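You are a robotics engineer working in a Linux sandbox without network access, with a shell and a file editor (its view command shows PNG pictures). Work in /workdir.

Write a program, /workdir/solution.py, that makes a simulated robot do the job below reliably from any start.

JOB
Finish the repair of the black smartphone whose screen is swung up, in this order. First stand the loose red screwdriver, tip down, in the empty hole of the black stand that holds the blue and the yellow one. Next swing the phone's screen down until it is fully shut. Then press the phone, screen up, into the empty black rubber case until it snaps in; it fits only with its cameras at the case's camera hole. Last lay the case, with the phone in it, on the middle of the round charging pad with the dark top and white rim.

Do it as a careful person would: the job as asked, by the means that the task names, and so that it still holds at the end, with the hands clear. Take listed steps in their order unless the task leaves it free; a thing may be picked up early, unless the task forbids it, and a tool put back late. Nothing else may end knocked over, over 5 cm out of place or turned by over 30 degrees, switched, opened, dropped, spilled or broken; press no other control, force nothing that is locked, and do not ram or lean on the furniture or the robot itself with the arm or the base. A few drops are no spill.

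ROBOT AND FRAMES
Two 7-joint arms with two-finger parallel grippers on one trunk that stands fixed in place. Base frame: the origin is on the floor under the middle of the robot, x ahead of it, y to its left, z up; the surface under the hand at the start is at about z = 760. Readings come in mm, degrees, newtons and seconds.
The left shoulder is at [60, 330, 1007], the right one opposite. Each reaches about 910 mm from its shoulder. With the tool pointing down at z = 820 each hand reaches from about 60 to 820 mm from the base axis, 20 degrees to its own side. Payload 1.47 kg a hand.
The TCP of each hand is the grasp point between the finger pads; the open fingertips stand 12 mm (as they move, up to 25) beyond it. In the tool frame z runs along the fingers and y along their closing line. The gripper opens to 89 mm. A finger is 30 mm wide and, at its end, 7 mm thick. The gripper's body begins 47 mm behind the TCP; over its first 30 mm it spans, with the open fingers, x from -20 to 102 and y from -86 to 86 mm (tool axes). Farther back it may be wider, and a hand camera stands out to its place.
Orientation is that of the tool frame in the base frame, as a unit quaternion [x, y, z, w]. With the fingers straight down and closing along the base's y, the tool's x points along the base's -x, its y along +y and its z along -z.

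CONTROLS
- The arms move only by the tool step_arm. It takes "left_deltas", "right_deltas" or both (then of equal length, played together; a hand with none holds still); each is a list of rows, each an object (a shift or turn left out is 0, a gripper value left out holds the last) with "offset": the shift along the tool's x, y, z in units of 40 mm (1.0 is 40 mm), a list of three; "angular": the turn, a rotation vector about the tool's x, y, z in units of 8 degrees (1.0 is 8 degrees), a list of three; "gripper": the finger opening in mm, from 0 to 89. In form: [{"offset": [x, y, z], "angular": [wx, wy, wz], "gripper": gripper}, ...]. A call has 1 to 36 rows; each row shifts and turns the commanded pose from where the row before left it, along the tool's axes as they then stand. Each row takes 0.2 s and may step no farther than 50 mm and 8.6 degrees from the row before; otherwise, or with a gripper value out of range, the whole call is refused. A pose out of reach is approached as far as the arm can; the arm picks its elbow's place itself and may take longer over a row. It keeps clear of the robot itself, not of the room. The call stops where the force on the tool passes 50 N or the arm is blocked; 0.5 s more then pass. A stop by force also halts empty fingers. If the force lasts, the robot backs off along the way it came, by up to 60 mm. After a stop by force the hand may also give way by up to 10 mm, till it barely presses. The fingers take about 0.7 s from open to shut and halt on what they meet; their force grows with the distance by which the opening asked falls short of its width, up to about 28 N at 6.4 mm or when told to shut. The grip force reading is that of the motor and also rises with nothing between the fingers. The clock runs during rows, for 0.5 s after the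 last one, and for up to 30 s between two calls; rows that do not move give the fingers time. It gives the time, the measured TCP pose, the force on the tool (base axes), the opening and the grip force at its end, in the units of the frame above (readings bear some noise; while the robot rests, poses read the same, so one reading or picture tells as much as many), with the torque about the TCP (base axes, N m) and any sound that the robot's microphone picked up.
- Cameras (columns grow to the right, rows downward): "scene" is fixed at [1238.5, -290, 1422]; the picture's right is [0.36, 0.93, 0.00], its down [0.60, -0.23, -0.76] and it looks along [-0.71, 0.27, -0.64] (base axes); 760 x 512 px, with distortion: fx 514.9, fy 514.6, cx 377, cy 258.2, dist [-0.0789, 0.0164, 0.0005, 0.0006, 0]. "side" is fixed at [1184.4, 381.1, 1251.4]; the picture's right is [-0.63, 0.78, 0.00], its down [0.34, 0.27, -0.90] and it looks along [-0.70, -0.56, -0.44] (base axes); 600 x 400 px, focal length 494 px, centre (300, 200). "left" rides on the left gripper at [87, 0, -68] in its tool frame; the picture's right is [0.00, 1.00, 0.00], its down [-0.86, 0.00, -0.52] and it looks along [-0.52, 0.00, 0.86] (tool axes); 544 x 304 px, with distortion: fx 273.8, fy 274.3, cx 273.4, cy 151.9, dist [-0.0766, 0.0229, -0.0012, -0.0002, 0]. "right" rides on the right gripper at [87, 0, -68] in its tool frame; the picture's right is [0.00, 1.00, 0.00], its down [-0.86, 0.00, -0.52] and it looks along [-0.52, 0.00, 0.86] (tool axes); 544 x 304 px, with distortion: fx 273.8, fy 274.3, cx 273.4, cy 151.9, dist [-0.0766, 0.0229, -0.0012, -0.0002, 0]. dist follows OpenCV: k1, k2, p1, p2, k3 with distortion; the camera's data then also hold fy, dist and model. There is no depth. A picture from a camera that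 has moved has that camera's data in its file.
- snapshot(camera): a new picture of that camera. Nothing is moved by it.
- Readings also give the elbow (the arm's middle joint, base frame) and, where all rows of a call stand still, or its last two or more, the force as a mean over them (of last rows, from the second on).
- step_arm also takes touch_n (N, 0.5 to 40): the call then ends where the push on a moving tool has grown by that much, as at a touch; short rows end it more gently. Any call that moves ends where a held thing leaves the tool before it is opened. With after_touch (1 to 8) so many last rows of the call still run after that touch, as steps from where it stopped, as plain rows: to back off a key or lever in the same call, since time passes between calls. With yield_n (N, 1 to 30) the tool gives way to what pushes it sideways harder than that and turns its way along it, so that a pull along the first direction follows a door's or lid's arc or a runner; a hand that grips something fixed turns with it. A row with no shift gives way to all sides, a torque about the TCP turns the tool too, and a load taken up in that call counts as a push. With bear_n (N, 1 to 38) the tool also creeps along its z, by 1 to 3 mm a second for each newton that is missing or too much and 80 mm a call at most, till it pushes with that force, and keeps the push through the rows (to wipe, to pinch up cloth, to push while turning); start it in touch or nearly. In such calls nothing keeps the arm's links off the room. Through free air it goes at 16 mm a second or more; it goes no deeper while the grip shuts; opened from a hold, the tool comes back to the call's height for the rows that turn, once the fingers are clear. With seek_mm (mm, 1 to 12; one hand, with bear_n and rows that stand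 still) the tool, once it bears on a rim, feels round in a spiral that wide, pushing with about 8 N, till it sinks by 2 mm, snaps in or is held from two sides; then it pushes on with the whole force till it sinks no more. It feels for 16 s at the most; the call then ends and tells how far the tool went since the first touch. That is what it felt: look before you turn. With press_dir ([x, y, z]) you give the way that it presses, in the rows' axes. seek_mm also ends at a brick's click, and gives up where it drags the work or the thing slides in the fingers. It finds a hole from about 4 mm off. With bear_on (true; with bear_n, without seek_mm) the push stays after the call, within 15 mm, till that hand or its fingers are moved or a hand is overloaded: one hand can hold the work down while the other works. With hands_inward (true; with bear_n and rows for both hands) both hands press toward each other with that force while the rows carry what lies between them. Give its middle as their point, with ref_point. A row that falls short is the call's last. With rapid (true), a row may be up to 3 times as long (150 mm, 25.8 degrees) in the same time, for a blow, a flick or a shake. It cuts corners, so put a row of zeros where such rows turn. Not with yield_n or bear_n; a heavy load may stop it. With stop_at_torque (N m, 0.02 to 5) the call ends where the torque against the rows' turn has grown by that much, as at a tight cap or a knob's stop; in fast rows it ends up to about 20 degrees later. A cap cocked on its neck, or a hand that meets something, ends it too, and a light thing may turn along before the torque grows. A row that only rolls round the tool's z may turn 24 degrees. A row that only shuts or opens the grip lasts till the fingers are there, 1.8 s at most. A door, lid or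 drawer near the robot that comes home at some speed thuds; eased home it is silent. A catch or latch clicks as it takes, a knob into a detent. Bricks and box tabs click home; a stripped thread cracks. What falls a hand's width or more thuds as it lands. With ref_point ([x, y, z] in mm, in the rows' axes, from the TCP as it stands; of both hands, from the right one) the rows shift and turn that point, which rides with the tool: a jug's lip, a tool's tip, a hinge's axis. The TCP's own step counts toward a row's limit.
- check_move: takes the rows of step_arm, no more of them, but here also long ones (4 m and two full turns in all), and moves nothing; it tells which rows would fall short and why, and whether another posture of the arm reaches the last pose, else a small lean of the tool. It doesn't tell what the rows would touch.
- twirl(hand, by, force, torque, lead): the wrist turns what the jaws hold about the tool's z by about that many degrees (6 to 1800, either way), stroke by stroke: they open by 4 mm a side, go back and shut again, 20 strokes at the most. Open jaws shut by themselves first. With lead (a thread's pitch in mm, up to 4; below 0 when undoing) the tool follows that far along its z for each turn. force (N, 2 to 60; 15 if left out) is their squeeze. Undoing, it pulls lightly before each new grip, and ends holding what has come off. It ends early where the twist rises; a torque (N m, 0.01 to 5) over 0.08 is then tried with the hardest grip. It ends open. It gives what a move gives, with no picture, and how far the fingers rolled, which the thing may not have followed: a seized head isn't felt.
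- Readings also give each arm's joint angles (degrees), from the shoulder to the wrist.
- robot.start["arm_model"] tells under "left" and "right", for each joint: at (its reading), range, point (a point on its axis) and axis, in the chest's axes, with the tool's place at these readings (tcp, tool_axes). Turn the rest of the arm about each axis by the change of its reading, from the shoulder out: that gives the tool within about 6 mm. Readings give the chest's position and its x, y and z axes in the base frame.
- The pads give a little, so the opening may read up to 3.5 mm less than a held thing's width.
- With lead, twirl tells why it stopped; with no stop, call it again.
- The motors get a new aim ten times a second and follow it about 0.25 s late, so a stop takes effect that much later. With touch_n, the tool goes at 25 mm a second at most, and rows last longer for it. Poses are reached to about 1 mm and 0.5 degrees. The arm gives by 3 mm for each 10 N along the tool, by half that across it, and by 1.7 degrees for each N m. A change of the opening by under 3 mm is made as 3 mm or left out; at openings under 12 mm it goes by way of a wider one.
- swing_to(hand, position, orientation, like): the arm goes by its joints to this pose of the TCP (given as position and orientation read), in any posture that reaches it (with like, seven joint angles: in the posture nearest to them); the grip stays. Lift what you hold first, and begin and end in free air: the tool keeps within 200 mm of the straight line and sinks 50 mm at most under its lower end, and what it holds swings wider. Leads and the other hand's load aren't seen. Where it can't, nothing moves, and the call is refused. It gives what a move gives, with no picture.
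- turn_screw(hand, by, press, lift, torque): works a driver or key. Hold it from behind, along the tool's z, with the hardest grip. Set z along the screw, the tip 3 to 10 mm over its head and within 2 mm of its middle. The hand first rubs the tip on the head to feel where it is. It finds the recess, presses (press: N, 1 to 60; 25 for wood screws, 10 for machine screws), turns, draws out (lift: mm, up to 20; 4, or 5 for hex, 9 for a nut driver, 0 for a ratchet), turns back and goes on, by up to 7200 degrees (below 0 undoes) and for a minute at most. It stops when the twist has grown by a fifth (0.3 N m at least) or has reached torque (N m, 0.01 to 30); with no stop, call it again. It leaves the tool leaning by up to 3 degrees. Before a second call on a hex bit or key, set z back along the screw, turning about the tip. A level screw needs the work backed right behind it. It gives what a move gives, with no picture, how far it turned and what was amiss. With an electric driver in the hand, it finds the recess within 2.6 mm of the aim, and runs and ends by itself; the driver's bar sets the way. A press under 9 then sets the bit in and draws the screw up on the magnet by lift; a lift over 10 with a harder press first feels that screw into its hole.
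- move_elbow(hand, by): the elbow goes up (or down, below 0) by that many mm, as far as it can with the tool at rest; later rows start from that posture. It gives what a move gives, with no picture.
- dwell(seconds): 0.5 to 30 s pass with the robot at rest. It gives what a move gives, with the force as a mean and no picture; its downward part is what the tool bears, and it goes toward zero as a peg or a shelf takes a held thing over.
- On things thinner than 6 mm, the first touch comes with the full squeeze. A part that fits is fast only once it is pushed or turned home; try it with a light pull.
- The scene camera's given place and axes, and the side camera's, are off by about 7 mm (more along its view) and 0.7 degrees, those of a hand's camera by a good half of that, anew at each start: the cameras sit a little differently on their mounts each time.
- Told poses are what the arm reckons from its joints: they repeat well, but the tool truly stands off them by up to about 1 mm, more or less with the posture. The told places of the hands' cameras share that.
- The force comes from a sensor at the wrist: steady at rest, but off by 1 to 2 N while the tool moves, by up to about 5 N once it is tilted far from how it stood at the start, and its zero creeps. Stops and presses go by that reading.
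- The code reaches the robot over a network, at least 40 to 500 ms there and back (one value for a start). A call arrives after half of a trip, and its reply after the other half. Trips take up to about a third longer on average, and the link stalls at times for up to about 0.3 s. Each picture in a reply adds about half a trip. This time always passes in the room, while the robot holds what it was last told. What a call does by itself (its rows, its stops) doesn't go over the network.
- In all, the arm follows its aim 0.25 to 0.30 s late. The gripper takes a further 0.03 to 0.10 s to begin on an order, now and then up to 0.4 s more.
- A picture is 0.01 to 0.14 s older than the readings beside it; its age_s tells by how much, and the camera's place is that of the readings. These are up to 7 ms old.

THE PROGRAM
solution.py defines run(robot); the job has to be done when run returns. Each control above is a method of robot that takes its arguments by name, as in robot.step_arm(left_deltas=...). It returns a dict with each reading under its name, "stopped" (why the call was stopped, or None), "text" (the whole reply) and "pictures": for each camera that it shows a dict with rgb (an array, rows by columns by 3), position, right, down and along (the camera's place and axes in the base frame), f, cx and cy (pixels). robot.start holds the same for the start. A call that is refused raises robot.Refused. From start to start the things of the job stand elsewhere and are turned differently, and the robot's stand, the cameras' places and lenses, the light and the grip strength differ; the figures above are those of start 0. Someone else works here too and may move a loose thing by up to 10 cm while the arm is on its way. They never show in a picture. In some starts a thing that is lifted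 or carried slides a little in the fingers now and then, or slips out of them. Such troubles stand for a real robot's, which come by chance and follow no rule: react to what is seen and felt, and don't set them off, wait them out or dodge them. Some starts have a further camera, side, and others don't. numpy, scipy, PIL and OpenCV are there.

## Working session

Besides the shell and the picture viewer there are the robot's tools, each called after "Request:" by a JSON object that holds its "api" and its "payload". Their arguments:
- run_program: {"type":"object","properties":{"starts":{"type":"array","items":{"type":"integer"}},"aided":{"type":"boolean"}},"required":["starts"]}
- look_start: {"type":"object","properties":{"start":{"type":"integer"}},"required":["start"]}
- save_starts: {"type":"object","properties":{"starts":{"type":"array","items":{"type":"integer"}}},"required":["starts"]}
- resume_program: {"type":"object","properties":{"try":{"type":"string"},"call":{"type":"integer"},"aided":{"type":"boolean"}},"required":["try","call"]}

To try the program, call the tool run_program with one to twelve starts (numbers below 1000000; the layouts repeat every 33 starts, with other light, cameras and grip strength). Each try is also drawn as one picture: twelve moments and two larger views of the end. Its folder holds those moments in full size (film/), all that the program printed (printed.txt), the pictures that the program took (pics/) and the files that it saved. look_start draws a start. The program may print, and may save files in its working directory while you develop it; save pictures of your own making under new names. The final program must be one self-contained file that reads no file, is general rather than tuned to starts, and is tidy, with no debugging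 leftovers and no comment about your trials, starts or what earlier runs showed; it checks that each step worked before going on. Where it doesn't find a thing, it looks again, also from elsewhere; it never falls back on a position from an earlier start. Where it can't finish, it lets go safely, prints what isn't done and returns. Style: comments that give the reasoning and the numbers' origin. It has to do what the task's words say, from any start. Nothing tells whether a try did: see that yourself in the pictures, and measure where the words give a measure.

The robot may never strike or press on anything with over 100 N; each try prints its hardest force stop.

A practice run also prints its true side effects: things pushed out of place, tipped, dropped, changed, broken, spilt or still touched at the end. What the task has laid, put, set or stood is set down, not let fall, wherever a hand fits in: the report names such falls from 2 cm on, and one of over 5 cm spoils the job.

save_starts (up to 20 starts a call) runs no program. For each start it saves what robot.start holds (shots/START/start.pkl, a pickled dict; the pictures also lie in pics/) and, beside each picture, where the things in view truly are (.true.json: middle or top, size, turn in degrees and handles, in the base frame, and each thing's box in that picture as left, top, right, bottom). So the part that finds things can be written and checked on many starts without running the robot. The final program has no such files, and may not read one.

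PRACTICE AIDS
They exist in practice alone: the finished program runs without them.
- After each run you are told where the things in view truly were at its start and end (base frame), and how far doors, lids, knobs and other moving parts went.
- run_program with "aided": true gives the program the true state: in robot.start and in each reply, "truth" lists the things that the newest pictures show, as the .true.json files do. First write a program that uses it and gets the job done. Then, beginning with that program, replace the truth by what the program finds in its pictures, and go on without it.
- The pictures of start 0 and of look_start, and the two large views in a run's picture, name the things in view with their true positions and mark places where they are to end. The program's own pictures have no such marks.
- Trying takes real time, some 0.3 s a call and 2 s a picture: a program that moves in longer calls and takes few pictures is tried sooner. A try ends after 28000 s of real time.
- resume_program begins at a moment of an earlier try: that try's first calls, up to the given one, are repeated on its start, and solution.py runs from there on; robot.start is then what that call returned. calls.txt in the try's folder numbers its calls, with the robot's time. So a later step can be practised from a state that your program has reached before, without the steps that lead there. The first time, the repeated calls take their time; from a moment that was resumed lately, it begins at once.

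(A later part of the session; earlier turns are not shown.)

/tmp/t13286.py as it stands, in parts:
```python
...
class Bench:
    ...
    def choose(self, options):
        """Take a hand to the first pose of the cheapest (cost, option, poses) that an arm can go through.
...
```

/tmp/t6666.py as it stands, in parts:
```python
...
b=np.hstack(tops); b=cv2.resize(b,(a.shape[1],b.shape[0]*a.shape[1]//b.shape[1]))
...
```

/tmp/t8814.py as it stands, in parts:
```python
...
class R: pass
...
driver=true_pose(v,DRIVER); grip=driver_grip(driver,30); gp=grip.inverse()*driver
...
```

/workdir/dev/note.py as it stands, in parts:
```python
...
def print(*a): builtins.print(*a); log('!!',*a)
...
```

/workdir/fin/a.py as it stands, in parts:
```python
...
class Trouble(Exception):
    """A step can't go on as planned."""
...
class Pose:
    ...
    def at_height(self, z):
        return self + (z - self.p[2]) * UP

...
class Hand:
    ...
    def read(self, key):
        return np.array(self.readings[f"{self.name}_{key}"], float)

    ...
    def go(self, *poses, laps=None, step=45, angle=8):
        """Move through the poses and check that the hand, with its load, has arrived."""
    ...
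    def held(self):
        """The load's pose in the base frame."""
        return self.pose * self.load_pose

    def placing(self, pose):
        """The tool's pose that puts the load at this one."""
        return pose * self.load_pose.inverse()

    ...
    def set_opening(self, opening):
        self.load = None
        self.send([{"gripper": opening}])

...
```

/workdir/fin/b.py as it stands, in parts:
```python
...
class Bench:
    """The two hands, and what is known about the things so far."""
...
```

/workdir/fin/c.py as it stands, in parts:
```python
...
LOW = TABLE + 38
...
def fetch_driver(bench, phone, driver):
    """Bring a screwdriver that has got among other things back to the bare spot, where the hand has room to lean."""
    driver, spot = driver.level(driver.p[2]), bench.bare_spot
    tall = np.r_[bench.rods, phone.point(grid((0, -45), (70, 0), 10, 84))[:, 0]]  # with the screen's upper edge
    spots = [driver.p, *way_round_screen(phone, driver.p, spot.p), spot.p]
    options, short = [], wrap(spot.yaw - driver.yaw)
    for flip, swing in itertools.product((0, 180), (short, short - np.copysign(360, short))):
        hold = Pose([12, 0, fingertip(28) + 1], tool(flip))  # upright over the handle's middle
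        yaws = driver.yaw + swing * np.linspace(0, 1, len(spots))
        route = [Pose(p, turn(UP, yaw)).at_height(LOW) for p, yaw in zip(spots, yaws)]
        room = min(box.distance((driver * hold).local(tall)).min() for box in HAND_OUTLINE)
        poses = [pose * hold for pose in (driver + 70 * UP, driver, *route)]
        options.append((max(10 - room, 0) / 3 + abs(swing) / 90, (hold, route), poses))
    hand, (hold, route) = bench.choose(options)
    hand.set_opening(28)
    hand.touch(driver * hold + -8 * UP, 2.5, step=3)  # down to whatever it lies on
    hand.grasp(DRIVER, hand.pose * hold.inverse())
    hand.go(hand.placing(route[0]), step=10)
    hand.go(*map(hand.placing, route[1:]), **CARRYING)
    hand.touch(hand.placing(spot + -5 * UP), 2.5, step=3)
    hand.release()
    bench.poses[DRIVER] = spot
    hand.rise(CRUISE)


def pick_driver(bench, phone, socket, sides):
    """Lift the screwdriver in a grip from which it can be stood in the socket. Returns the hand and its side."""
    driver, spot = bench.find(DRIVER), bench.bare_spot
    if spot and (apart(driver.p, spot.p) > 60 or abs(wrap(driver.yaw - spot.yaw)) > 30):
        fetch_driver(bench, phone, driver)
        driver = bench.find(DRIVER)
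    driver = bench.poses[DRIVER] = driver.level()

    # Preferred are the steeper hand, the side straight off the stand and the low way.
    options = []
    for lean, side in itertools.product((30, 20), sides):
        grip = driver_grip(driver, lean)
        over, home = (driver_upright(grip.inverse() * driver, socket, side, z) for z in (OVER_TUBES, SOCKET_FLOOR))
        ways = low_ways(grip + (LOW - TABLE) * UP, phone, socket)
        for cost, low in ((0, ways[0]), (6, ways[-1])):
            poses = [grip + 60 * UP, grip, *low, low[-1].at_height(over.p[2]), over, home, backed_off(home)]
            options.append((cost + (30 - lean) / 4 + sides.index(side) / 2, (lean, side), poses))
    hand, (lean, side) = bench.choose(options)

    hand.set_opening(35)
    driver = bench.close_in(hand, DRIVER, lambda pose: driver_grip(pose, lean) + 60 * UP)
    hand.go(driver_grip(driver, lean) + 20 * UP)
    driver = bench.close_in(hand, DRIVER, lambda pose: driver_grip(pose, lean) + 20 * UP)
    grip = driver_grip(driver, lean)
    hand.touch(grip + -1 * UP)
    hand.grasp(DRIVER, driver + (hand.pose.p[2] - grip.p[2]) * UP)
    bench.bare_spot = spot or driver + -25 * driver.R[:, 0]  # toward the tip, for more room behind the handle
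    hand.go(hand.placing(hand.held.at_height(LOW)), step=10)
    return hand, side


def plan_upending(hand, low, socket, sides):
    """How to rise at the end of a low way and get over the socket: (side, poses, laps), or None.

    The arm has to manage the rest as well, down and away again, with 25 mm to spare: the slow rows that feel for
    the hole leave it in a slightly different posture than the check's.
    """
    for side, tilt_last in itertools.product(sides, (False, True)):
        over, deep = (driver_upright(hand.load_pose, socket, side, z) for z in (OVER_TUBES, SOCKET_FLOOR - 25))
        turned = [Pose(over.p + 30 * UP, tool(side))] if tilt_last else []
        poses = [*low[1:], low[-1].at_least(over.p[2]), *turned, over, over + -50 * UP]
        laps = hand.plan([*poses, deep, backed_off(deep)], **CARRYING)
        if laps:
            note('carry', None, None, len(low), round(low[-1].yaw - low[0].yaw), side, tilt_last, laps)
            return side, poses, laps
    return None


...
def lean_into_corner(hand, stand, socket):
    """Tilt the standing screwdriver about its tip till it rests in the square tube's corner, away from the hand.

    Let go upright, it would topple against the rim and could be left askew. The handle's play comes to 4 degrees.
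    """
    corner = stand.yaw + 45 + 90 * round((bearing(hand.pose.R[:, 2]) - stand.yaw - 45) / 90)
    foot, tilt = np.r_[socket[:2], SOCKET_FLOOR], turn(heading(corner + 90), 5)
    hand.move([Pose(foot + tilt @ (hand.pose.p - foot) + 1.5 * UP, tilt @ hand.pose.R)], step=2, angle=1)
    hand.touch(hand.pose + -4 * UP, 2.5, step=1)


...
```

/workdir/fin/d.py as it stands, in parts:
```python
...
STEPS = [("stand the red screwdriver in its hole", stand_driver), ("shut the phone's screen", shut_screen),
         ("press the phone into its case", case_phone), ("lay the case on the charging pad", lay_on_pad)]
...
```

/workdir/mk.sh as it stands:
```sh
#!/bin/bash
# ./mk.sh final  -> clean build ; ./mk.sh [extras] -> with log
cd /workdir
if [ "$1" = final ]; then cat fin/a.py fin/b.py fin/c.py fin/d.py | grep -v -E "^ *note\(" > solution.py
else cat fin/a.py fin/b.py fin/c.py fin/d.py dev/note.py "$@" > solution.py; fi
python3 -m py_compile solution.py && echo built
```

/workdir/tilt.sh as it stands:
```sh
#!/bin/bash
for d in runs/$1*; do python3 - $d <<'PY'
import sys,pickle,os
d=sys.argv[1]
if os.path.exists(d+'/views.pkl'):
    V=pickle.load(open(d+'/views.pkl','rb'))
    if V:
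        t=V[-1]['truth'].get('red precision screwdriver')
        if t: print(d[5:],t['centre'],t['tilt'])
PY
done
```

```bash
cd /workdir && grep -v posture runs/06[1-4]*/log.txt | cut -c6-
```

```text
061_start4/log.txt:t199 #1 start [405.0, -177.0, 819.0] 1 93.0 [ 382.8 -169.2  846.1] 9.8 [-0.8  0.7  0.5] [424.0, -198.0, 781.0] -135.0
061_start4/log.txt:t204 #4 leaned [409.0, -177.0, 819.0] 4 93.0 [ 389.3 -169.5  847.8] 9.8 [-0.7  0.5  0.6] [425.0, -197.0, 781.0] -136.0
061_start4/log.txt:t205 #6 released [409.0, -177.0, 819.0] 5 93.0 [ 389.3 -169.5  847.8] 23.8 [-0.7  0.5  0.3] [425.0, -197.0, 781.0] -136.0
061_start4/log.txt:t207 #8 away [409.0, -177.0, 819.0] 5 93.0 [ 335.6 -147.8  887.7] 23.8 [-1.   0.8  0. ] [425.0, -197.0, 781.0] -136.0
062_start4/log.txt:t221 #1 start [406.0, -177.0, 819.0] 2 80.0 [ 382.5 -168.8  846. ] 9.8 [-0.7  0.6  0.8] [424.0, -198.0, 781.0] -135.0
062_start4/log.txt:t225 #4 leaned [410.0, -177.0, 819.0] 4 80.0 [ 389.6 -168.9  847.8] 9.8 [-0.9  0.6  0.7] [426.0, -197.0, 781.0] -137.0
062_start4/log.txt:t226 #6 released [410.0, -177.0, 819.0] 4 80.0 [ 389.6 -169.   847.8] 23.8 [-0.8  0.8  0.3] [426.0, -197.0, 781.0] -137.0
062_start4/log.txt:t228 #8 away [410.0, -177.0, 819.0] 4 80.0 [ 335.9 -147.5  887.5] 23.8 [-0.3  0.6  0.2] [426.0, -197.0, 781.0] -137.0
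063_start99/log.txt:t147 #1 start [475.0, -181.0, 819.0] 6 0.0 [ 474.9 -154.8  843.5] 9.2 [-0.3  0.2 -0.5] [495.0, -198.0, 781.0] -135.0
063_start99/log.txt:t149 #2    STOP stopped in row 6 (left hand): the held thing left the tool; the commanded pose is now the measured o
063_start99/log.txt:t151 #4 leaned [473.0, -187.0, 817.0] 16 -16.0 [ 474.8 -159.8  842.9] 0.0 [-0.4  1.5  0. ] [493.0, -199.0, 781.0] -132.0
063_start99/log.txt:t152 #6 released [473.0, -187.0, 817.0] 15 -14.0 [ 474.2 -160.7  842.3] 14.1 [-0.3  0.7 -0.5] [493.0, -199.0, 781.0] -132.0
063_start99/log.txt:t154 #8 away [473.0, -187.0, 817.0] 15 -14.0 [ 473.8 -103.1  882. ] 14.1 [-0.5  0.7 -1. ] [493.0, -199.0, 781.0] -132.0
064_start69/log.txt:t200 #1 start [463.0, 161.0, 819.0] 1 105.0 [440.4 150.3 847.3] 9.6 [ 0.5 -0.4  1.5] [490.0, 160.0, 781.0] -90.0
064_start69/log.txt:t204 #4 leaned [465.0, 164.0, 819.0] 6 105.0 [445.5 155.6 849.3] 9.6 [ 0.5 -0.5  0.8] [491.0, 161.0, 781.0] -91.0
064_start69/log.txt:t205 #6 released [465.0, 164.0, 819.0] 6 105.0 [445.5 155.7 849.3] 23.7 [ 0.5 -0.5  0.8] [491.0, 161.0, 781.0] -91.0
064_start69/log.txt:t207 #8 away [465.0, 164.0, 819.0] 6 105.0 [392.9 132.3 888.9] 23.7 [ 0.8 -0.3  0.7] [491.0, 161.0, 781.0] -91.0
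```

```bash
cd /workdir && sed -i 's/turn(heading(corner + 90), 5)/turn(heading(corner + 90), 4)/' fin/c.py && grep -v -E "posture|guess" runs/058_start48/log.txt | cut -c1-150 | tail -n +73 | grep -v "short left" | awk 'NR<=60' | cut -c1-140; for d in runs/05[0-5]*; do echo -n "${d:5} $(grep -c 'meet the other arm' $d/log.txt)/$(grep -c 'choose' $d/log.txt); "; done
```

```text
t255 #127 choose  right 15.08
t256 #129    short right_deltas right hand would fall short: row 2, 3 (row 2: the arm would meet the other arm; short by 59.0 mm and 0.0 deg
t259 #130 choose  left 16.17
t261 #133 choose  left 16.29
t263 #136 choose  left 16.47
t267 #139 choose  right 16.55
t275 #144 close_in red screwdriver [312.5 349.6 760. ] yaw 180.0 ERR [ 2.5 -0.4  0. ] -0.0 tilt 90/0 0.93
t276 #146 close_in red screwdriver [312.3 349.1 760. ] yaw 180.0 ERR [ 2.3 -0.9  0. ] -0.0 tilt 90/0 0.93
t282 #149    STOP stopped in row 4 (right hand): the held thing left the tool; the commanded pose is now the measured 
t282 #149 !! Trying to stand the red screwdriver in its hole: the red screwdriver slipped out of the fingers.
t297 #158 recognise screwdriver stand [490.1 -40.  760. ] yaw -0.1 ERR [  0.1   0.  -18. ] -0.1 tilt 0/0 2 0.64
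t297 #158 sockets screwdriver stand [490.1 -40.  760. ] yaw -0.1 ERR [  0.1   0.  -18. ] -0.1 tilt 0/0 [[0.0, 0.07000000029802322, 0.1099999
t309 #163 recognise red screwdriver [302.7 352.  760. ] yaw 178.8 ERR [ 0.7 -0.  -0. ] -0.2 tilt 90/0 2 0.74
t309 #163 choose  left 10.78
t327 #165 choose  left 10.94
t333 #168 choose  left 12.21
t337 #171 choose  left 12.41
t342 #174 choose  left 13.87
t346 #177 choose  right 13.87
t346 #178    refused swing_to right [276.3 352.6 955. ] it found no way there; nothing moved
t346 #178 choose  right 14.42
t346 #179    refused swing_to right [276.3 352.6 955. ] it found no way there; nothing moved
t346 #179 choose  left 14.68
t356 #183 choose  right 14.87
t356 #184    refused swing_to right [276.3 352.6 955. ] it found no way there; nothing moved
t356 #184 choose  left 15.36
t365 #188 choose  right 15.42
t365 #189    refused swing_to right [276.3 352.6 955. ] it found no way there; nothing moved
t365 #189 choose  right 15.8
t365 #190    refused swing_to right [276.3 352.6 955. ] it found no way there; nothing moved
t365 #190 choose  right 16.35
t365 #191    refused swing_to right [276.3 352.6 955. ] it found no way there; nothing moved
t365 #191 choose  left 16.67
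t368 #194 choose  left 16.78
t372 #196 choose  left 16.94
t380 #200 choose  right 17.31
t388 #205 close_in red screwdriver [301.4 351.6 760. ] yaw 178.8 ERR [-0.6 -0.4  0. ] -0.2 tilt 90/0 0.93
t391 #207 close_in red screwdriver [301.1 351.5 760. ] yaw 178.6 ERR [-0.9 -0.5  0. ] -0.4 tilt 90/0 0.93
t398 #211    short right_deltas right hand would fall short: row 3, 4, 5, 6, 7, 8, 9, 10 (row 3: the arm is stretched; short by 6.0 mm and 2
t398 #212    short right_deltas right hand would fall short: row 4, 5, 6 (row 4: the arm is stretched; short by 7.0 mm and 0.0 degrees; anot
t398 #214 carry  6 45 154.91 False [0, 0, 0, 0, 0, 0, 0, 0, 0, 0]
t403 #216 carry  1 0 154.91 False [0, 0, 0, 0, 0]
t409 #218 watch red screwdriver [467.6 -40.1 874.5] yaw -106.2 ERR [-0.9  0.5  1.5] -89.2 tilt 0/90 0.87 [ 0.1  1.  -0. ]
t414 #221 peck red screwdriver [467.3 -42.3 839.9] yaw 49.1 ERR [-0.2  0.2  0.9] 66.1 tilt 1/90 [0. 0.]
t419 #223 inserted red screwdriver [466.6 -42.1 819.7] yaw -110.7 ERR [0.1 0.5 0.7] -93.7 tilt 0/90 [-0.4  0.5  4.7] [ 12.  36.  57. 128. -9
t436 #236 recognise screwdriver stand [490.  -40.3 760. ] yaw 0.0 ERR [  0.   -0.3 -18. ] 0.0 tilt 0/0 2 0.6
t436 #236 sockets screwdriver stand [490.  -40.3 760. ] yaw 0.0 ERR [  0.   -0.3 -18. ] 0.0 tilt 0/0 [[1.0, 0.1899999976158142, 0.1099999994
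t442 #237 end, real 705 s
050_start36 0/1; 050_start48 6/19; 050_start50 0/2; 050_start51 0/1; 050_start69 0/8; 050_start81 6/18; 051_start69 0/0; 052_start69 0/0; 053_start21 0/1; 053_start48 9/26; 053_start50 0/1; 053_start51 0/1; 053_start61 0/1; 053_start69 0/2; 054_start100 0/5; 054_start102 0/4; 054_start114 6/23; 054_start51 0/5; 054_start83 0/5; 054_start84 0/5; 054_start94 0/9; 054_start99 0/5; 055_start100 0/1; 055_start102 0/1; 055_start4 0/2; 055_start8 0/2; 055_start83 0/3; 055_start84 0/2; 055_start94 0/1; 055_start99 0/1; 
```

View /workdir/runs/058_start48/film.png

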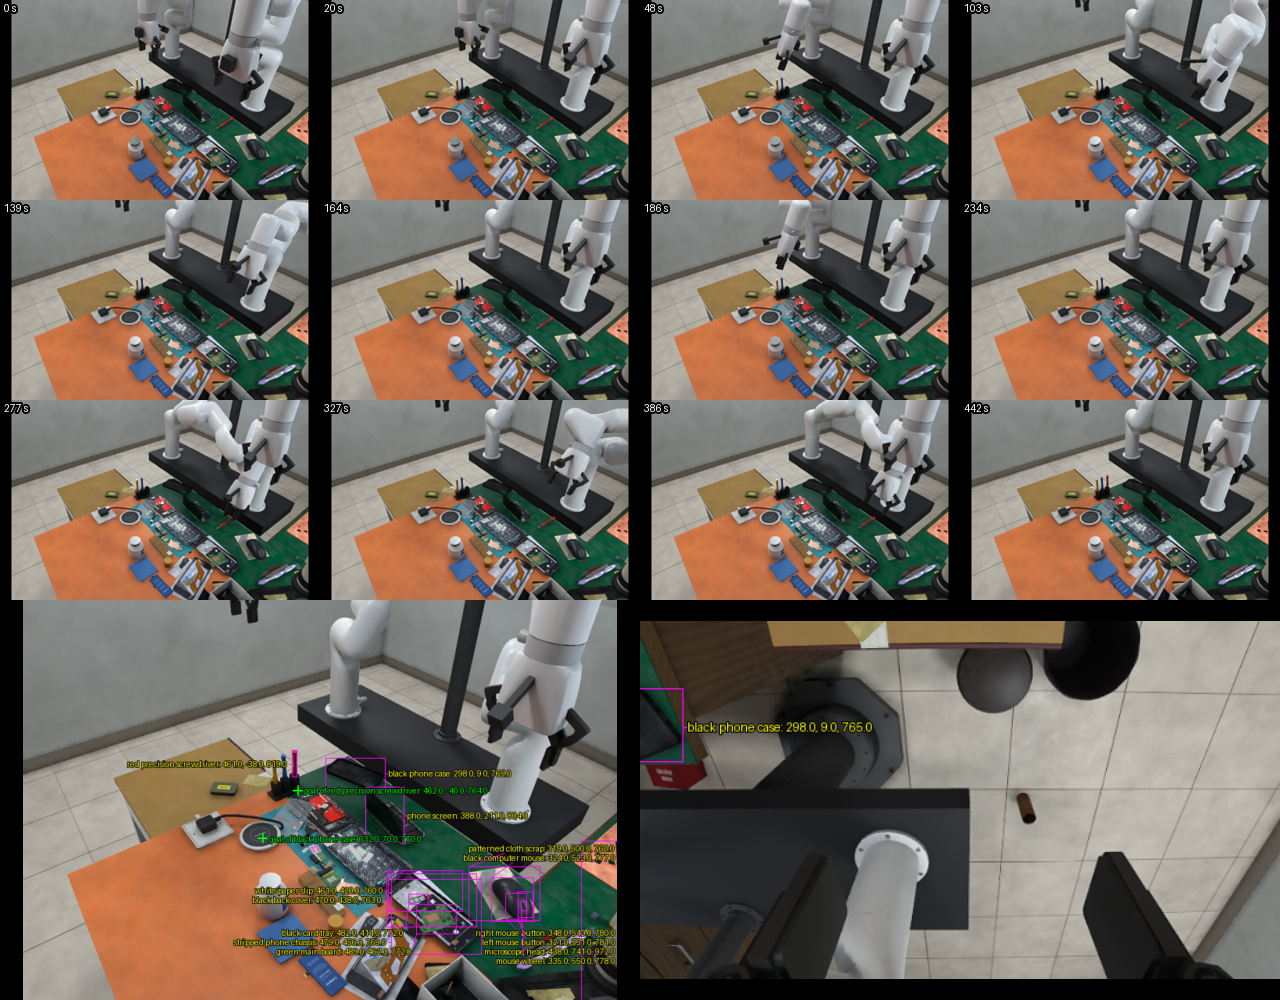

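```bash
cd /workdir && python3 - <<'EOF'
p='fin/c.py'; s=open(p).read()
old='''    hand, (lean, side) = bench.choose(options)

    hand.set_opening(35)
'''
new='''    bench.bare_spot = spot or driver + -25 * driver.R[:, 0]  # toward the tip, for more room behind the handle
    try:
        hand, (lean, side) = bench.choose(options)
    except Trouble:
        fetch_driver(bench, phone, driver)  # an upright hand gets nearer to the trunk than a leaning one
        raise

    hand.set_opening(35)
'''
assert old in s; s=s.replace(old,new)
old='''    bench.bare_spot = spot or driver + -25 * driver.R[:, 0]  # toward the tip, for more room behind the handle
    hand.go(hand.placing(hand.held.at_height(LOW)), step=10)
'''
assert old in s
print(s[s.index('def pick_driver'):s.index('def plan_upending')])
EOF
grep -n "bare_spot" fin/*.py
```

```text
def pick_driver(bench, phone, socket, sides):
    """Lift the screwdriver in a grip from which it can be stood in the socket. Returns the hand and its side."""
    driver, spot = bench.find(DRIVER), bench.bare_spot
    if spot and (apart(driver.p, spot.p) > 60 or abs(wrap(driver.yaw - spot.yaw)) > 30):
        fetch_driver(bench, phone, driver)
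        driver = bench.find(DRIVER)
    driver = bench.poses[DRIVER] = driver.level()

    # Preferred are the steeper hand, the side straight off the stand and the low way.
    options = []
    for lean, side in itertools.product((30, 20), sides):
        grip = driver_grip(driver, lean)
        over, home = (driver_upright(grip.inverse() * driver, socket, side, z) for z in (OVER_TUBES, SOCKET_FLOOR))
        ways = low_ways(grip + (LOW - TABLE) * UP, phone, socket)
        for cost, low in ((0, ways[0]), (6, ways[-1])):
            poses = [grip + 60 * UP, grip, *low, low[-1].at_height(over.p[2]), over, home, backed_off(home)]
            options.append((cost + (30 - lean) / 4 + sides.index(side) / 2, (lean, side), poses))
    bench.bare_spot = spot or driver + -25 * driver.R[:, 0]  # toward the tip, for more room behind the handle
    try:
        hand, (lean, side) = bench.choose(options)
    except Trouble:
        fetch_driver(bench, phone, driver)  # an upright hand gets nearer to the trunk than a leaning one
        raise

    hand.set_opening(35)
    driver = bench.close_in(hand, DRIVER, lambda pose: driver_grip(pose, lean) + 60 * UP)
    hand.go(driver_grip(driver, lean) + 20 * UP)
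    driver = bench.close_in(hand, DRIVER, lambda pose: driver_grip(pose, lean) + 20 * UP)
    grip = driver_grip(driver, lean)
    hand.touch(grip + -1 * UP)
    hand.grasp(DRIVER, driver + (hand.pose.p[2] - grip.p[2]) * UP)
    bench.bare_spot = spot or driver + -25 * driver.R[:, 0]  # toward the tip, for more room behind the handle
    hand.go(hand.placing(hand.held.at_height(LOW)), step=10)
    return hand, side



fin/b.py:240:        self.bare_spot = None  # a pose at which the screwdriver could be gripped
fin/c.py:89:    driver, spot = driver.level(driver.p[2]), bench.bare_spot
fin/c.py:114:    driver, spot = bench.find(DRIVER), bench.bare_spot
fin/c.py:138:    bench.bare_spot = spot or driver + -25 * driver.R[:, 0]  # toward the tip, for more room behind the handle
```

```bash
cd /workdir && python3 - <<'EOF'
p='fin/c.py'; s=open(p).read()
old='''    hand, (lean, side) = bench.choose(options)

    hand.set_opening(35)
'''
new='''    roomier = driver + -25 * driver.R[:, 0]  # toward the tip, which leaves more room behind the handle
    try:
        hand, (lean, side) = bench.choose(options)
    except Trouble:
        bench.bare_spot = roomier
        fetch_driver(bench, phone, driver)  # an upright hand gets nearer to the trunk than a leaning one
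        raise

    hand.set_opening(35)
'''
assert old in s; s=s.replace(old,new)
old='''    bench.bare_spot = spot or driver + -25 * driver.R[:, 0]  # toward the tip, for more room behind the handle
'''
assert old in s; s=s.replace(old,'''    bench.bare_spot = spot or roomier
''')
old='''    """Bring a screwdriver that has got among other things back to the bare spot, where the hand has room to lean."""'''
assert old in s; s=s.replace(old,'''    """Bring a screwdriver that lies hemmed in to the bare spot, where the hand has room to lean."""''')
open(p,'w').write(s)
p='fin/b.py'; s=open(p).read()
old="# a pose at which the screwdriver could be gripped"
assert old in s; s=s.replace(old,"# a pose at which the screwdriver has room to be gripped"); open(p,'w').write(s)
EOF
cat > dev/x_unreach.py <<'EOF'
del STEPS[1:]
_choose=Bench.choose; _once=[1]
def _c(self,options):
    if _once: _once.pop(); raise Trouble('forced: neither arm reaches')
    return _choose(self,options)
Bench.choose=_c
EOF
./mk.sh dev/x_unreach.py
```

```text
built
```

Request:
{"api": "run_program", "payload": {"starts": [48,81,99,51], "aided": true}}

```text
start 48: the program ran to its end; ended at 246 s after 117 calls; force stops 0; side effects: none; picture: runs/065_start48/film.png
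truly, at the start (base frame, mm): red precision screwdriver middle [310.0, 350.0, 766.0], turned -90.0 degrees; front driver stand hole top [462.0, -40.0, 764.0], turned -90.0 degrees; phone screen middle [388.0, 211.0, 804.0], turned to 95.0 degrees (shut 0.0, open 115.0); black phone case middle [298.0, 9.0, 765.0], turned -72.0 degrees; charging pad top [632.0, 70.0, 770.0], turned 174.0 degrees; blue precision screwdriver middle [492.0, -38.0, 819.0], turned -90.0 degrees; yellow precision screwdriver middle [520.0, -38.0, 819.0], turned -90.0 degrees; black driver stand middle [490.0, -40.0, 781.0], turned -90.0 degrees; black speaker module middle [458.0, 85.0, 772.0], turned -152.0 degrees; grey loudspeaker middle [519.0, 50.0, 763.0], turned -90.0 degrees; red phone battery middle [453.0, 84.0, 768.0], turned -94.0 degrees; opened phone middle [463.0, 83.0, 767.0], turned -94.0 degrees; clear zip bag middle [540.0, 57.0, 765.0], its own corners [[469.0, 61.0, 775.0], [502.0, -4.0, 767.0], [612.0, 53.0, 761.0], [578.0, 118.0, 763.0]], 100% lying open; flat screen pouch middle [463.0, 84.0, 762.0], turned -89.0 degrees; black sub board middle [529.0, 90.0, 762.0], turned -90.0 degrees; wireless charging pad cord middle [626.0, 31.0, 785.0]
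truly, at the end (base frame, mm): red precision screwdriver middle [465.0, -42.0, 819.0], turned 89.0 degrees; front driver stand hole top [462.0, -40.0, 764.0], turned -90.0 degrees; phone screen middle [388.0, 211.0, 804.0], turned to 95.0 degrees (shut 0.0, open 115.0); black phone case middle [298.0, 9.0, 765.0], turned -72.0 degrees; charging pad top [632.0, 70.0, 770.0], turned 174.0 degrees; right mouse button middle [348.0, 540.0, 780.0], slid to -0.0 (shut 0.0, open 1.0); black computer mouse middle [324.0, 523.0, 777.0], turned -112.0 degrees; left mouse button middle [321.0, 551.0, 781.0], slid to -0.0 (shut 0.0, open 1.0); microscope head middle [438.0, 741.0, 972.0], slid to -0.0 (shut 0.0, open 50.0); mouse wheel middle [335.0, 550.0, 778.0], turned to -0.0 degrees (shut 0.0, open 360.0); patterned cloth scrap middle [319.0, 500.0, 760.0], its own corners [[305.0, 575.0, 760.0], [251.0, 464.0, 760.0], [334.0, 424.0, 760.0], [388.0, 535.0, 760.0]], 100% lying open; black card tray middle [482.0, 414.0, 772.0], turned -19.0 degrees; stripped phone chassis middle [479.0, 456.0, 769.0], turned -88.0 degrees; green main board middle [489.0, 462.0, 772.0], turned -110.0 degrees; white paper slip middle [461.0, 420.0, 760.0], its own corners [[424.0, 492.0, 760.0], [413.0, 356.0, 760.0], [497.0, 349.0, 760.0], [508.0, 485.0, 760.0]], 100% lying open; black back cover middle [470.0, 438.0, 763.0], turned -86.0 degrees
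truly, parts that move: phone screen turns from 0 (shut) to 115 (open) degrees: 95 at the start, 95 to 95 on the way, 95 at the end; right mouse button slides from 0 (shut) to 1 (open) mm: -0 at the start, -0 to -0 on the way, -0 at the end; left mouse button slides from 0 (shut) to 1 (open) mm: -0 at the start, -0 to -0 on the way, -0 at the end; microscope head slides from 0 (shut) to 50 (open) mm: -0 at the start, -0 to -0 on the way, -0 at the end; mouse wheel turns from 0 (shut) to 360 (open) degrees: -0 at the start, -0 to -0 on the way, -0 at the end; battery connector turns from 0 (shut) to 45 (open) degrees: 0 at the start, 0 to 0 on the way, 0 at the end; screen connector turns from 0 (shut) to 45 (open) degrees: 0 at the start, 0 to 0 on the way, 0 at the end
Trying to stand the red screwdriver in its hole: forced: neither arm reaches.

start 81: the program ran to its end; ended at 274 s after 114 calls; force stops 0; side effects: none; picture: runs/065_start81/film.png
truly, at the start (base frame, mm): red precision screwdriver middle [310.0, 350.0, 766.0], turned -90.0 degrees; front driver stand hole top [462.0, -40.0, 764.0], turned -90.0 degrees; phone screen middle [388.0, 211.0, 804.0], turned to 95.0 degrees (shut 0.0, open 115.0); black phone case middle [298.0, 9.0, 765.0], turned -72.0 degrees; charging pad top [632.0, 70.0, 770.0], turned 174.0 degrees; blue precision screwdriver middle [492.0, -38.0, 819.0], turned -90.0 degrees; yellow precision screwdriver middle [520.0, -38.0, 819.0], turned -90.0 degrees; black driver stand middle [490.0, -40.0, 781.0], turned -90.0 degrees; grey loudspeaker middle [519.0, 50.0, 763.0], turned -90.0 degrees; clear zip bag middle [540.0, 57.0, 765.0], its own corners [[469.0, 61.0, 775.0], [502.0, -4.0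, 767.0], [612.0, 53.0, 761.0], [578.0, 118.0, 763.0]], 100% lying open; wireless charging pad cord middle [626.0, 31.0, 785.0]; black speaker module middle [458.0, 85.0, 772.0], turned -152.0 degrees; opened phone middle [463.0, 83.0, 767.0], turned -94.0 degrees; red phone battery middle [453.0, 84.0, 768.0], turned -94.0 degrees; black sub board middle [529.0, 90.0, 762.0], turned -90.0 degrees; flat screen pouch middle [463.0, 84.0, 762.0], turned -89.0 degrees
truly, at the end (base frame, mm): red precision screwdriver middle [465.0, -36.0, 819.0], turned -63.0 degrees; front driver stand hole top [462.0, -39.0, 764.0], turned -91.0 degrees; phone screen middle [388.0, 211.0, 804.0], turned to 95.0 degrees (shut 0.0, open 115.0); black phone case middle [298.0, 9.0, 765.0], turned -72.0 degrees; charging pad top [632.0, 70.0, 770.0], turned 174.0 degrees; right mouse button middle [348.0, 540.0, 780.0], slid to -0.0 (shut 0.0, open 1.0); black computer mouse middle [324.0, 523.0, 777.0], turned -112.0 degrees; left mouse button middle [321.0, 551.0, 781.0], slid to -0.0 (shut 0.0, open 1.0); microscope head middle [438.0, 741.0, 972.0], slid to -0.0 (shut 0.0, open 50.0); mouse wheel middle [335.0, 550.0, 778.0], turned to -0.0 degrees (shut 0.0, open 360.0); patterned cloth scrap middle [319.0, 500.0, 760.0], its own corners [[305.0, 575.0, 760.0], [251.0, 464.0, 760.0], [334.0, 424.0, 760.0], [388.0, 535.0, 760.0]], 100% lying open; black card tray middle [482.0, 414.0, 772.0], turned -19.0 degrees; stripped phone chassis middle [479.0, 456.0, 769.0], turned -88.0 degrees; green main board middle [489.0, 462.0, 772.0], turned -110.0 degrees; white paper slip middle [461.0, 420.0, 760.0], its own corners [[424.0, 492.0, 760.0], [413.0, 356.0, 760.0], [497.0, 349.0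, 760.0], [508.0, 485.0, 760.0]], 100% lying open; black back cover middle [470.0, 438.0, 763.0], turned -86.0 degrees
truly, parts that move: phone screen turns from 0 (shut) to 115 (open) degrees: 95 at the start, 95 to 95 on the way, 95 at the end; right mouse button slides from 0 (shut) to 1 (open) mm: -0 at the start, -0 to -0 on the way, -0 at the end; left mouse button slides from 0 (shut) to 1 (open) mm: -0 at the start, -0 to -0 on the way, -0 at the end; microscope head slides from 0 (shut) to 50 (open) mm: -0 at the start, -0 to -0 on the way, -0 at the end; mouse wheel turns from 0 (shut) to 360 (open) degrees: -0 at the start, -0 to -0 on the way, -0 at the end; battery connector turns from 0 (shut) to 45 (open) degrees: 0 at the start, 0 to 0 on the way, 0 at the end; screen connector turns from 0 (shut) to 45 (open) degrees: 0 at the start, 0 to 0 on the way, 0 at the end
Trying to stand the red screwdriver in its hole: the fingers shut to 0 mm, not on the red screwdriver.

start 99: the program ran to its end; ended at 228 s after 90 calls; force stops 0; side effects: none; picture: runs/065_start99/film.png
truly, at the start (base frame, mm): red precision screwdriver middle [643.0, 205.0, 766.0], turned -135.0 degrees; front driver stand hole top [475.0, -178.0, 764.0], turned -135.0 degrees; phone screen middle [600.0, 52.0, 804.0], turned to 95.0 degrees (shut 0.0, open 115.0); black phone case middle [418.0, -40.0, 765.0], turned -94.0 degrees; charging pad top [676.0, -218.0, 770.0], turned 144.0 degrees; blue precision screwdriver middle [498.0, -198.0, 819.0], turned -135.0 degrees; yellow precision screwdriver middle [518.0, -218.0, 819.0], turned -135.0 degrees; black driver stand middle [495.0, -198.0, 781.0], turned -135.0 degrees; black phone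 battery middle [570.0, 87.0, 763.0], turned -143.0 degrees; black smartphone middle [577.0, 82.0, 763.0], turned -143.0 degrees; black speaker module middle [560.0, -87.0, 772.0], turned 163.0 degrees; battery connector middle [578.0, 59.0, 764.0], turned to 0.0 degrees (shut 0.0, open 45.0); red phone battery middle [557.0, -84.0, 768.0], turned -139.0 degrees; screen connector middle [595.0, 72.0, 764.0], turned to 0.0 degrees (shut 0.0, open 45.0); opened phone middle [564.0, -92.0, 767.0], turned -139.0 degrees; flat screen pouch middle [564.0, -91.0, 762.0], turned -134.0 degrees
truly, at the end (base frame, mm): red precision screwdriver middle [474.0, -182.0, 819.0], turned 10.0 degrees; front driver stand hole top [474.0, -179.0, 764.0], turned -134.0 degrees; phone screen middle [600.0, 52.0, 804.0], turned to 95.0 degrees (shut 0.0, open 115.0); black phone case middle [418.0, -40.0, 765.0], turned -94.0 degrees; charging pad top [676.0, -218.0, 770.0], turned 144.0 degrees; yellow precision screwdriver middle [518.0, -218.0, 819.0], turned -134.0 degrees; blue precision screwdriver middle [498.0, -198.0, 819.0], turned -134.0 degrees; black driver stand middle [494.0, -198.0, 781.0], turned -134.0 degrees; square processor chip middle [640.0, 534.0, 763.0], turned -127.0 degrees
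truly, parts that move: phone screen turns from 0 (shut) to 115 (open) degrees: 95 at the start, 95 to 95 on the way, 95 at the end; battery connector turns from 0 (shut) to 45 (open) degrees: 0 at the start, 0 to 0 on the way, 0 at the end; screen connector turns from 0 (shut) to 45 (open) degrees: 0 at the start, 0 to 0 on the way, 0 at the end; case side button slides from 0 (shut) to 1 (open) mm: -0 at the start, -0 to -0 on the way, -0 at the end; right mouse button slides from 0 (shut) to 1 (open) mm: -0 at the start, -0 to -0 on the way, -0 at the end; left mouse button slides from 0 (shut) to 1 (open) mm: -0 at the start, -0 to -0 on the way, -0 at the end
Trying to stand the red screwdriver in its hole: forced: neither arm reaches.

start 51: the program ran to its end; ended at 229 s after 91 calls; force stops 0; side effects: none; picture: runs/065_start51/film.png
truly, at the start (base frame, mm): red precision screwdriver middle [260.0, 600.0, 766.0], turned -90.0 degrees; front driver stand hole top [412.0, 210.0, 764.0], turned -90.0 degrees; phone screen middle [338.0, 461.0, 804.0], turned to 95.0 degrees (shut 0.0, open 115.0); black phone case middle [237.0, 288.0, 765.0], turned -86.0 degrees; charging pad top [578.0, 273.0, 770.0], turned 169.0 degrees; square processor chip middle [25.0, 830.0, 763.0], turned -82.0 degrees; tiny power chip middle [0.0, 818.0, 763.0], turned -36.0 degrees; black memory chip middle [4.0, 852.0, 763.0], turned -59.0 degrees; yellow precision screwdriver middle [470.0, 212.0, 819.0], turned -90.0 degrees; blue precision screwdriver middle [442.0, 212.0, 819.0], turned -90.0 degrees; yellow oil bottle cap middle [168.0, 935.0, 828.0], turned -90.0 degrees; blue repaired board middle [10.0, 900.0, 764.0], turned -78.0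 degrees; salmon soldering mat middle [-52.0, 875.0, 761.0], turned -90.0 degrees; left mouse button middle [271.0, 801.0, 781.0], slid to -0.0 (shut 0.0, open 1.0); black computer mouse middle [274.0, 773.0, 777.0], turned -112.0 degrees; yellow oil bottle middle [168.0, 935.0, 786.0], turned -90.0 degrees
truly, at the end (base frame, mm): red precision screwdriver middle [415.0, 213.0, 819.0], turned 87.0 degrees; front driver stand hole top [412.0, 211.0, 764.0], turned -91.0 degrees; phone screen middle [338.0, 461.0, 804.0], turned to 95.0 degrees (shut 0.0, open 115.0); black phone case middle [237.0, 288.0, 765.0], turned -86.0 degrees; charging pad top [578.0, 273.0, 770.0], turned 169.0 degrees; phone power key middle [340.0, 489.0, 763.0], slid to -0.0 (shut 0.0, open 1.0); masking tape piece middle [438.0, 502.0, 777.0], turned -90.0 degrees; black smartphone middle [300.0, 466.0, 763.0], turned -98.0 degrees; masking tape piece middle [451.0, 498.0, 777.0], turned -90.0 degrees; black phone battery middle [292.0, 465.0, 763.0], turned -98.0 degrees; masking tape piece middle [438.0, 524.0, 777.0], turned -90.0 degrees; taped screen pouch middle [439.0, 510.0, 773.0], turned -89.0 degrees; navy screen pouch middle [430.0, 514.0, 766.0], turned -88.0 degrees; silver bubble pouch middle [414.0, 513.0, 761.0], turned -88.0 degrees; black speaker module middle [408.0, 335.0, 772.0], turned -152.0 degrees; red phone battery middle [403.0, 334.0, 768.0], turned -94.0 degrees
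truly, parts that move: phone screen turns from 0 (shut) to 115 (open) degrees: 95 at the start, 95 to 95 on the way, 95 at the end; left mouse button slides from 0 (shut) to 1 (open) mm: -0 at the start, -0 to -0 on the way, -0 at the end; battery connector turns from 0 (shut) to 45 (open) degrees: 0 at the start, 0 to 0 on the way, 0 at the end; screen connector turns from 0 (shut) to 45 (open) degrees: 0 at the start, 0 to 0 on the way, 0 at the end; case side button slides from 0 (shut) to 1 (open) mm: -0 at the start, -0 to -0 on the way, -0 at the end; right mouse button slides from 0 (shut) to 1 (open) mm: -0 at the start, -0 to -0 on the way, -0 at the end; phone power key slides from 0 (shut) to 1 (open) mm: -0 at the start, -0 to -0 on the way, -0 at the end
Trying to stand the red screwdriver in its hole: forced: neither arm reaches.
```

```bash
cd /workdir && ./tilt.sh 065; for d in runs/065*; do echo == $d; grep -E "inserted|!!|STOP|REACH|recognise red|carry" $d/log.txt | cut -c1-150; grep -c choose $d/log.txt; done
```

```text
065_start48 [465.0, -42.0, 819.0] 4
065_start51 [415.0, 213.0, 819.0] 4
065_start81 [465.0, -36.0, 819.0] 5
065_start99 [474.0, -182.0, 819.0] 4
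== runs/065_start48
t94 #35 recognise red screwdriver [311.  349.6 760. ] yaw 180.0 ERR [ 1.  -0.4 -0. ] -0.0 tilt 90/-0 2 0.77
t126 #46 !! Trying to stand the red screwdriver in its hole: forced: neither arm reaches.
t148 #57 recognise red screwdriver [335.  348.9 759.7] yaw 180.0 ERR [ 1.1 -0.1 -0.4] -0.0 tilt 90/1 2 0.74
t201 #94 carry  6 45 179.91 False [0, 0, 0, 0, 0, 0, 0, 0, 0, 0]
t206 #96 carry  1 0 179.91 False [0, 0, 0, 0, 0]
t223 #103 inserted red screwdriver [467.9 -40.1 818.8] yaw -61.8 ERR [-0.1 -0.2 -0.2] -60.8 tilt 1/90 [0.4 0.2 3.8] [ -59.  -23.  108.  143. -105.   2
11
== runs/065_start51
t94 #34 recognise red screwdriver [260.8 599.9 760. ] yaw 179.9 ERR [ 0.8 -0.1  0. ] -0.1 tilt 90/0 2 0.71
t130 #45 !! Trying to stand the red screwdriver in its hole: forced: neither arm reaches.
t153 #54 recognise red screwdriver [284.5 598.3 760.1] yaw 180.0 ERR [0.6 0.2 0.1] -0.0 tilt 90/1 2 0.72
t180 #67 carry  6 -45 204.91 False [0, 0, 0, 0, 0, 0, 0, 0, 0, 0]
t186 #70 carry  1 0 204.91 False [0, 0, 0, 0, 0]
t204 #77 inserted red screwdriver [418.  213.2 819.8] yaw -55.3 ERR [-0.4  0.6  0.8] -52.3 tilt 1/90 [0.9 0.7 4.8] [ 11. -10.  38. 162. -88.  51. -30.
2
== runs/065_start81
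t102 #35 recognise red screwdriver [310.7 349.9 760. ] yaw 179.9 ERR [ 0.7 -0.1 -0. ] -0.1 tilt 90/-0 2 0.78
t130 #42 !! Trying to stand the red screwdriver in its hole: the fingers shut to 0 mm, not on the red screwdriver.
t155 #54 recognise red screwdriver [325.4 316.6 760. ] yaw -178.9 ERR [ 0.4  0.6 -0. ] -179.9 tilt 90/-0 2 0.77
t220 #91 carry  6 45 180.41 False [0, 0, 0, 0, 0, 0, 0, 0, 0, 0]
t227 #93 carry  1 0 180.41 False [0, 0, 0, 0, 0]
t246 #100 inserted red screwdriver [468.1 -39.7 819.6] yaw 33.8 ERR [ 0.1 -0.8  0.6] -173.2 tilt 0/90 [-0.2 -0.8  4.7] [  36.   10.   21.  147. -115. 
11
== runs/065_start99
t94 #35 recognise red screwdriver [644.2 204.9 760. ] yaw 135.1 ERR [ 1.2 -0.1 -0. ] 0.1 tilt 90/0 2 0.76
t128 #46 !! Trying to stand the red screwdriver in its hole: forced: neither arm reaches.
t154 #57 recognise red screwdriver [662.8 188.  759.9] yaw 135.0 ERR [ 0.8  0.9 -0.1] 0.0 tilt 90/1 2 0.79
t178 #69 carry  6 -45 89.78 False [0, 0, 0, 0, 0, 0, 0, 0, 0, 0]
t184 #71 carry  1 0 89.78 False [0, -1, 0, 0, 0]
t203 #78 inserted red screwdriver [ 474.7 -184.8  816.5] yaw 143.5 ERR [ 0.7  0.2 -2.5] -136.5 tilt 1/90 [ 0.1 -0.7  1.5] [ 14.  34.  31. 111.  91.  3
2
```

```bash
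cd /workdir && ./mk.sh final && python3 dev/lint.py | cut -c1-300; awk 'length>120' solution.py | wc -l; grep -n -E "note\(|open\(|truth|pickle|print\(" solution.py; python3 -m pyflakes solution.py 2>&1 | head; wc -l solution.py; cp solution.py old/final_v1.py; md5sum solution.py
```

```text
built
unused change in wrist_ways
unused turns in wrist_ways
unused profile in __init__
unused side in __init__
unused good in match
unused radius in handle_outline
unused views in search
unused spots in search
unused yaw in search
unused model in fit
unused readings in __init__
unused sounds in __init__
unused hidden in inspect
unused hidden in guesses
unused colour in rod_in
unused rods in rod_in
unused phone in way_round_screen
unused middle in way_round_screen
unused room in way_round_screen
unused twists in low_ways
unused phone in screen_arc
unused flip in screen_arc
unused rods in room_by_stand
unused hold in flat_routes
unused case in peeks_at_case
unused side in peeks_at_case
unused risk in carry_to_pad
unused globals {'run'}
unused methods set() unused attrs set()
foreign attrs ['BORDER_REPLICATE', 'GaussianBlur', 'INTER_LINEAR', 'INTER_NEAREST', 'MORPH_CLOSE', 'MORPH_ELLIPSE', 'MORPH_GRADIENT', 'OUTLOOKS', 'PLANE', 'Refused', 'SHIFTS', 'SPREAD', 'STEP', 'T', 'abs', 'add', 'all', 'any', 'append', 'arange', 'arccos', 'arctan2', 'argmax', 'argmin', 'argsort', '
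0
1774:            print(f"Trying to {name}: {trouble}.")
1783:            print("Not done: " + "; ".join(undone for undone, _ in STEPS[number:]) + ".")
python3.13: No module named pyflakes
1786 solution.py
6023fc696c06c32c5316b24390aed479  solution.py
```

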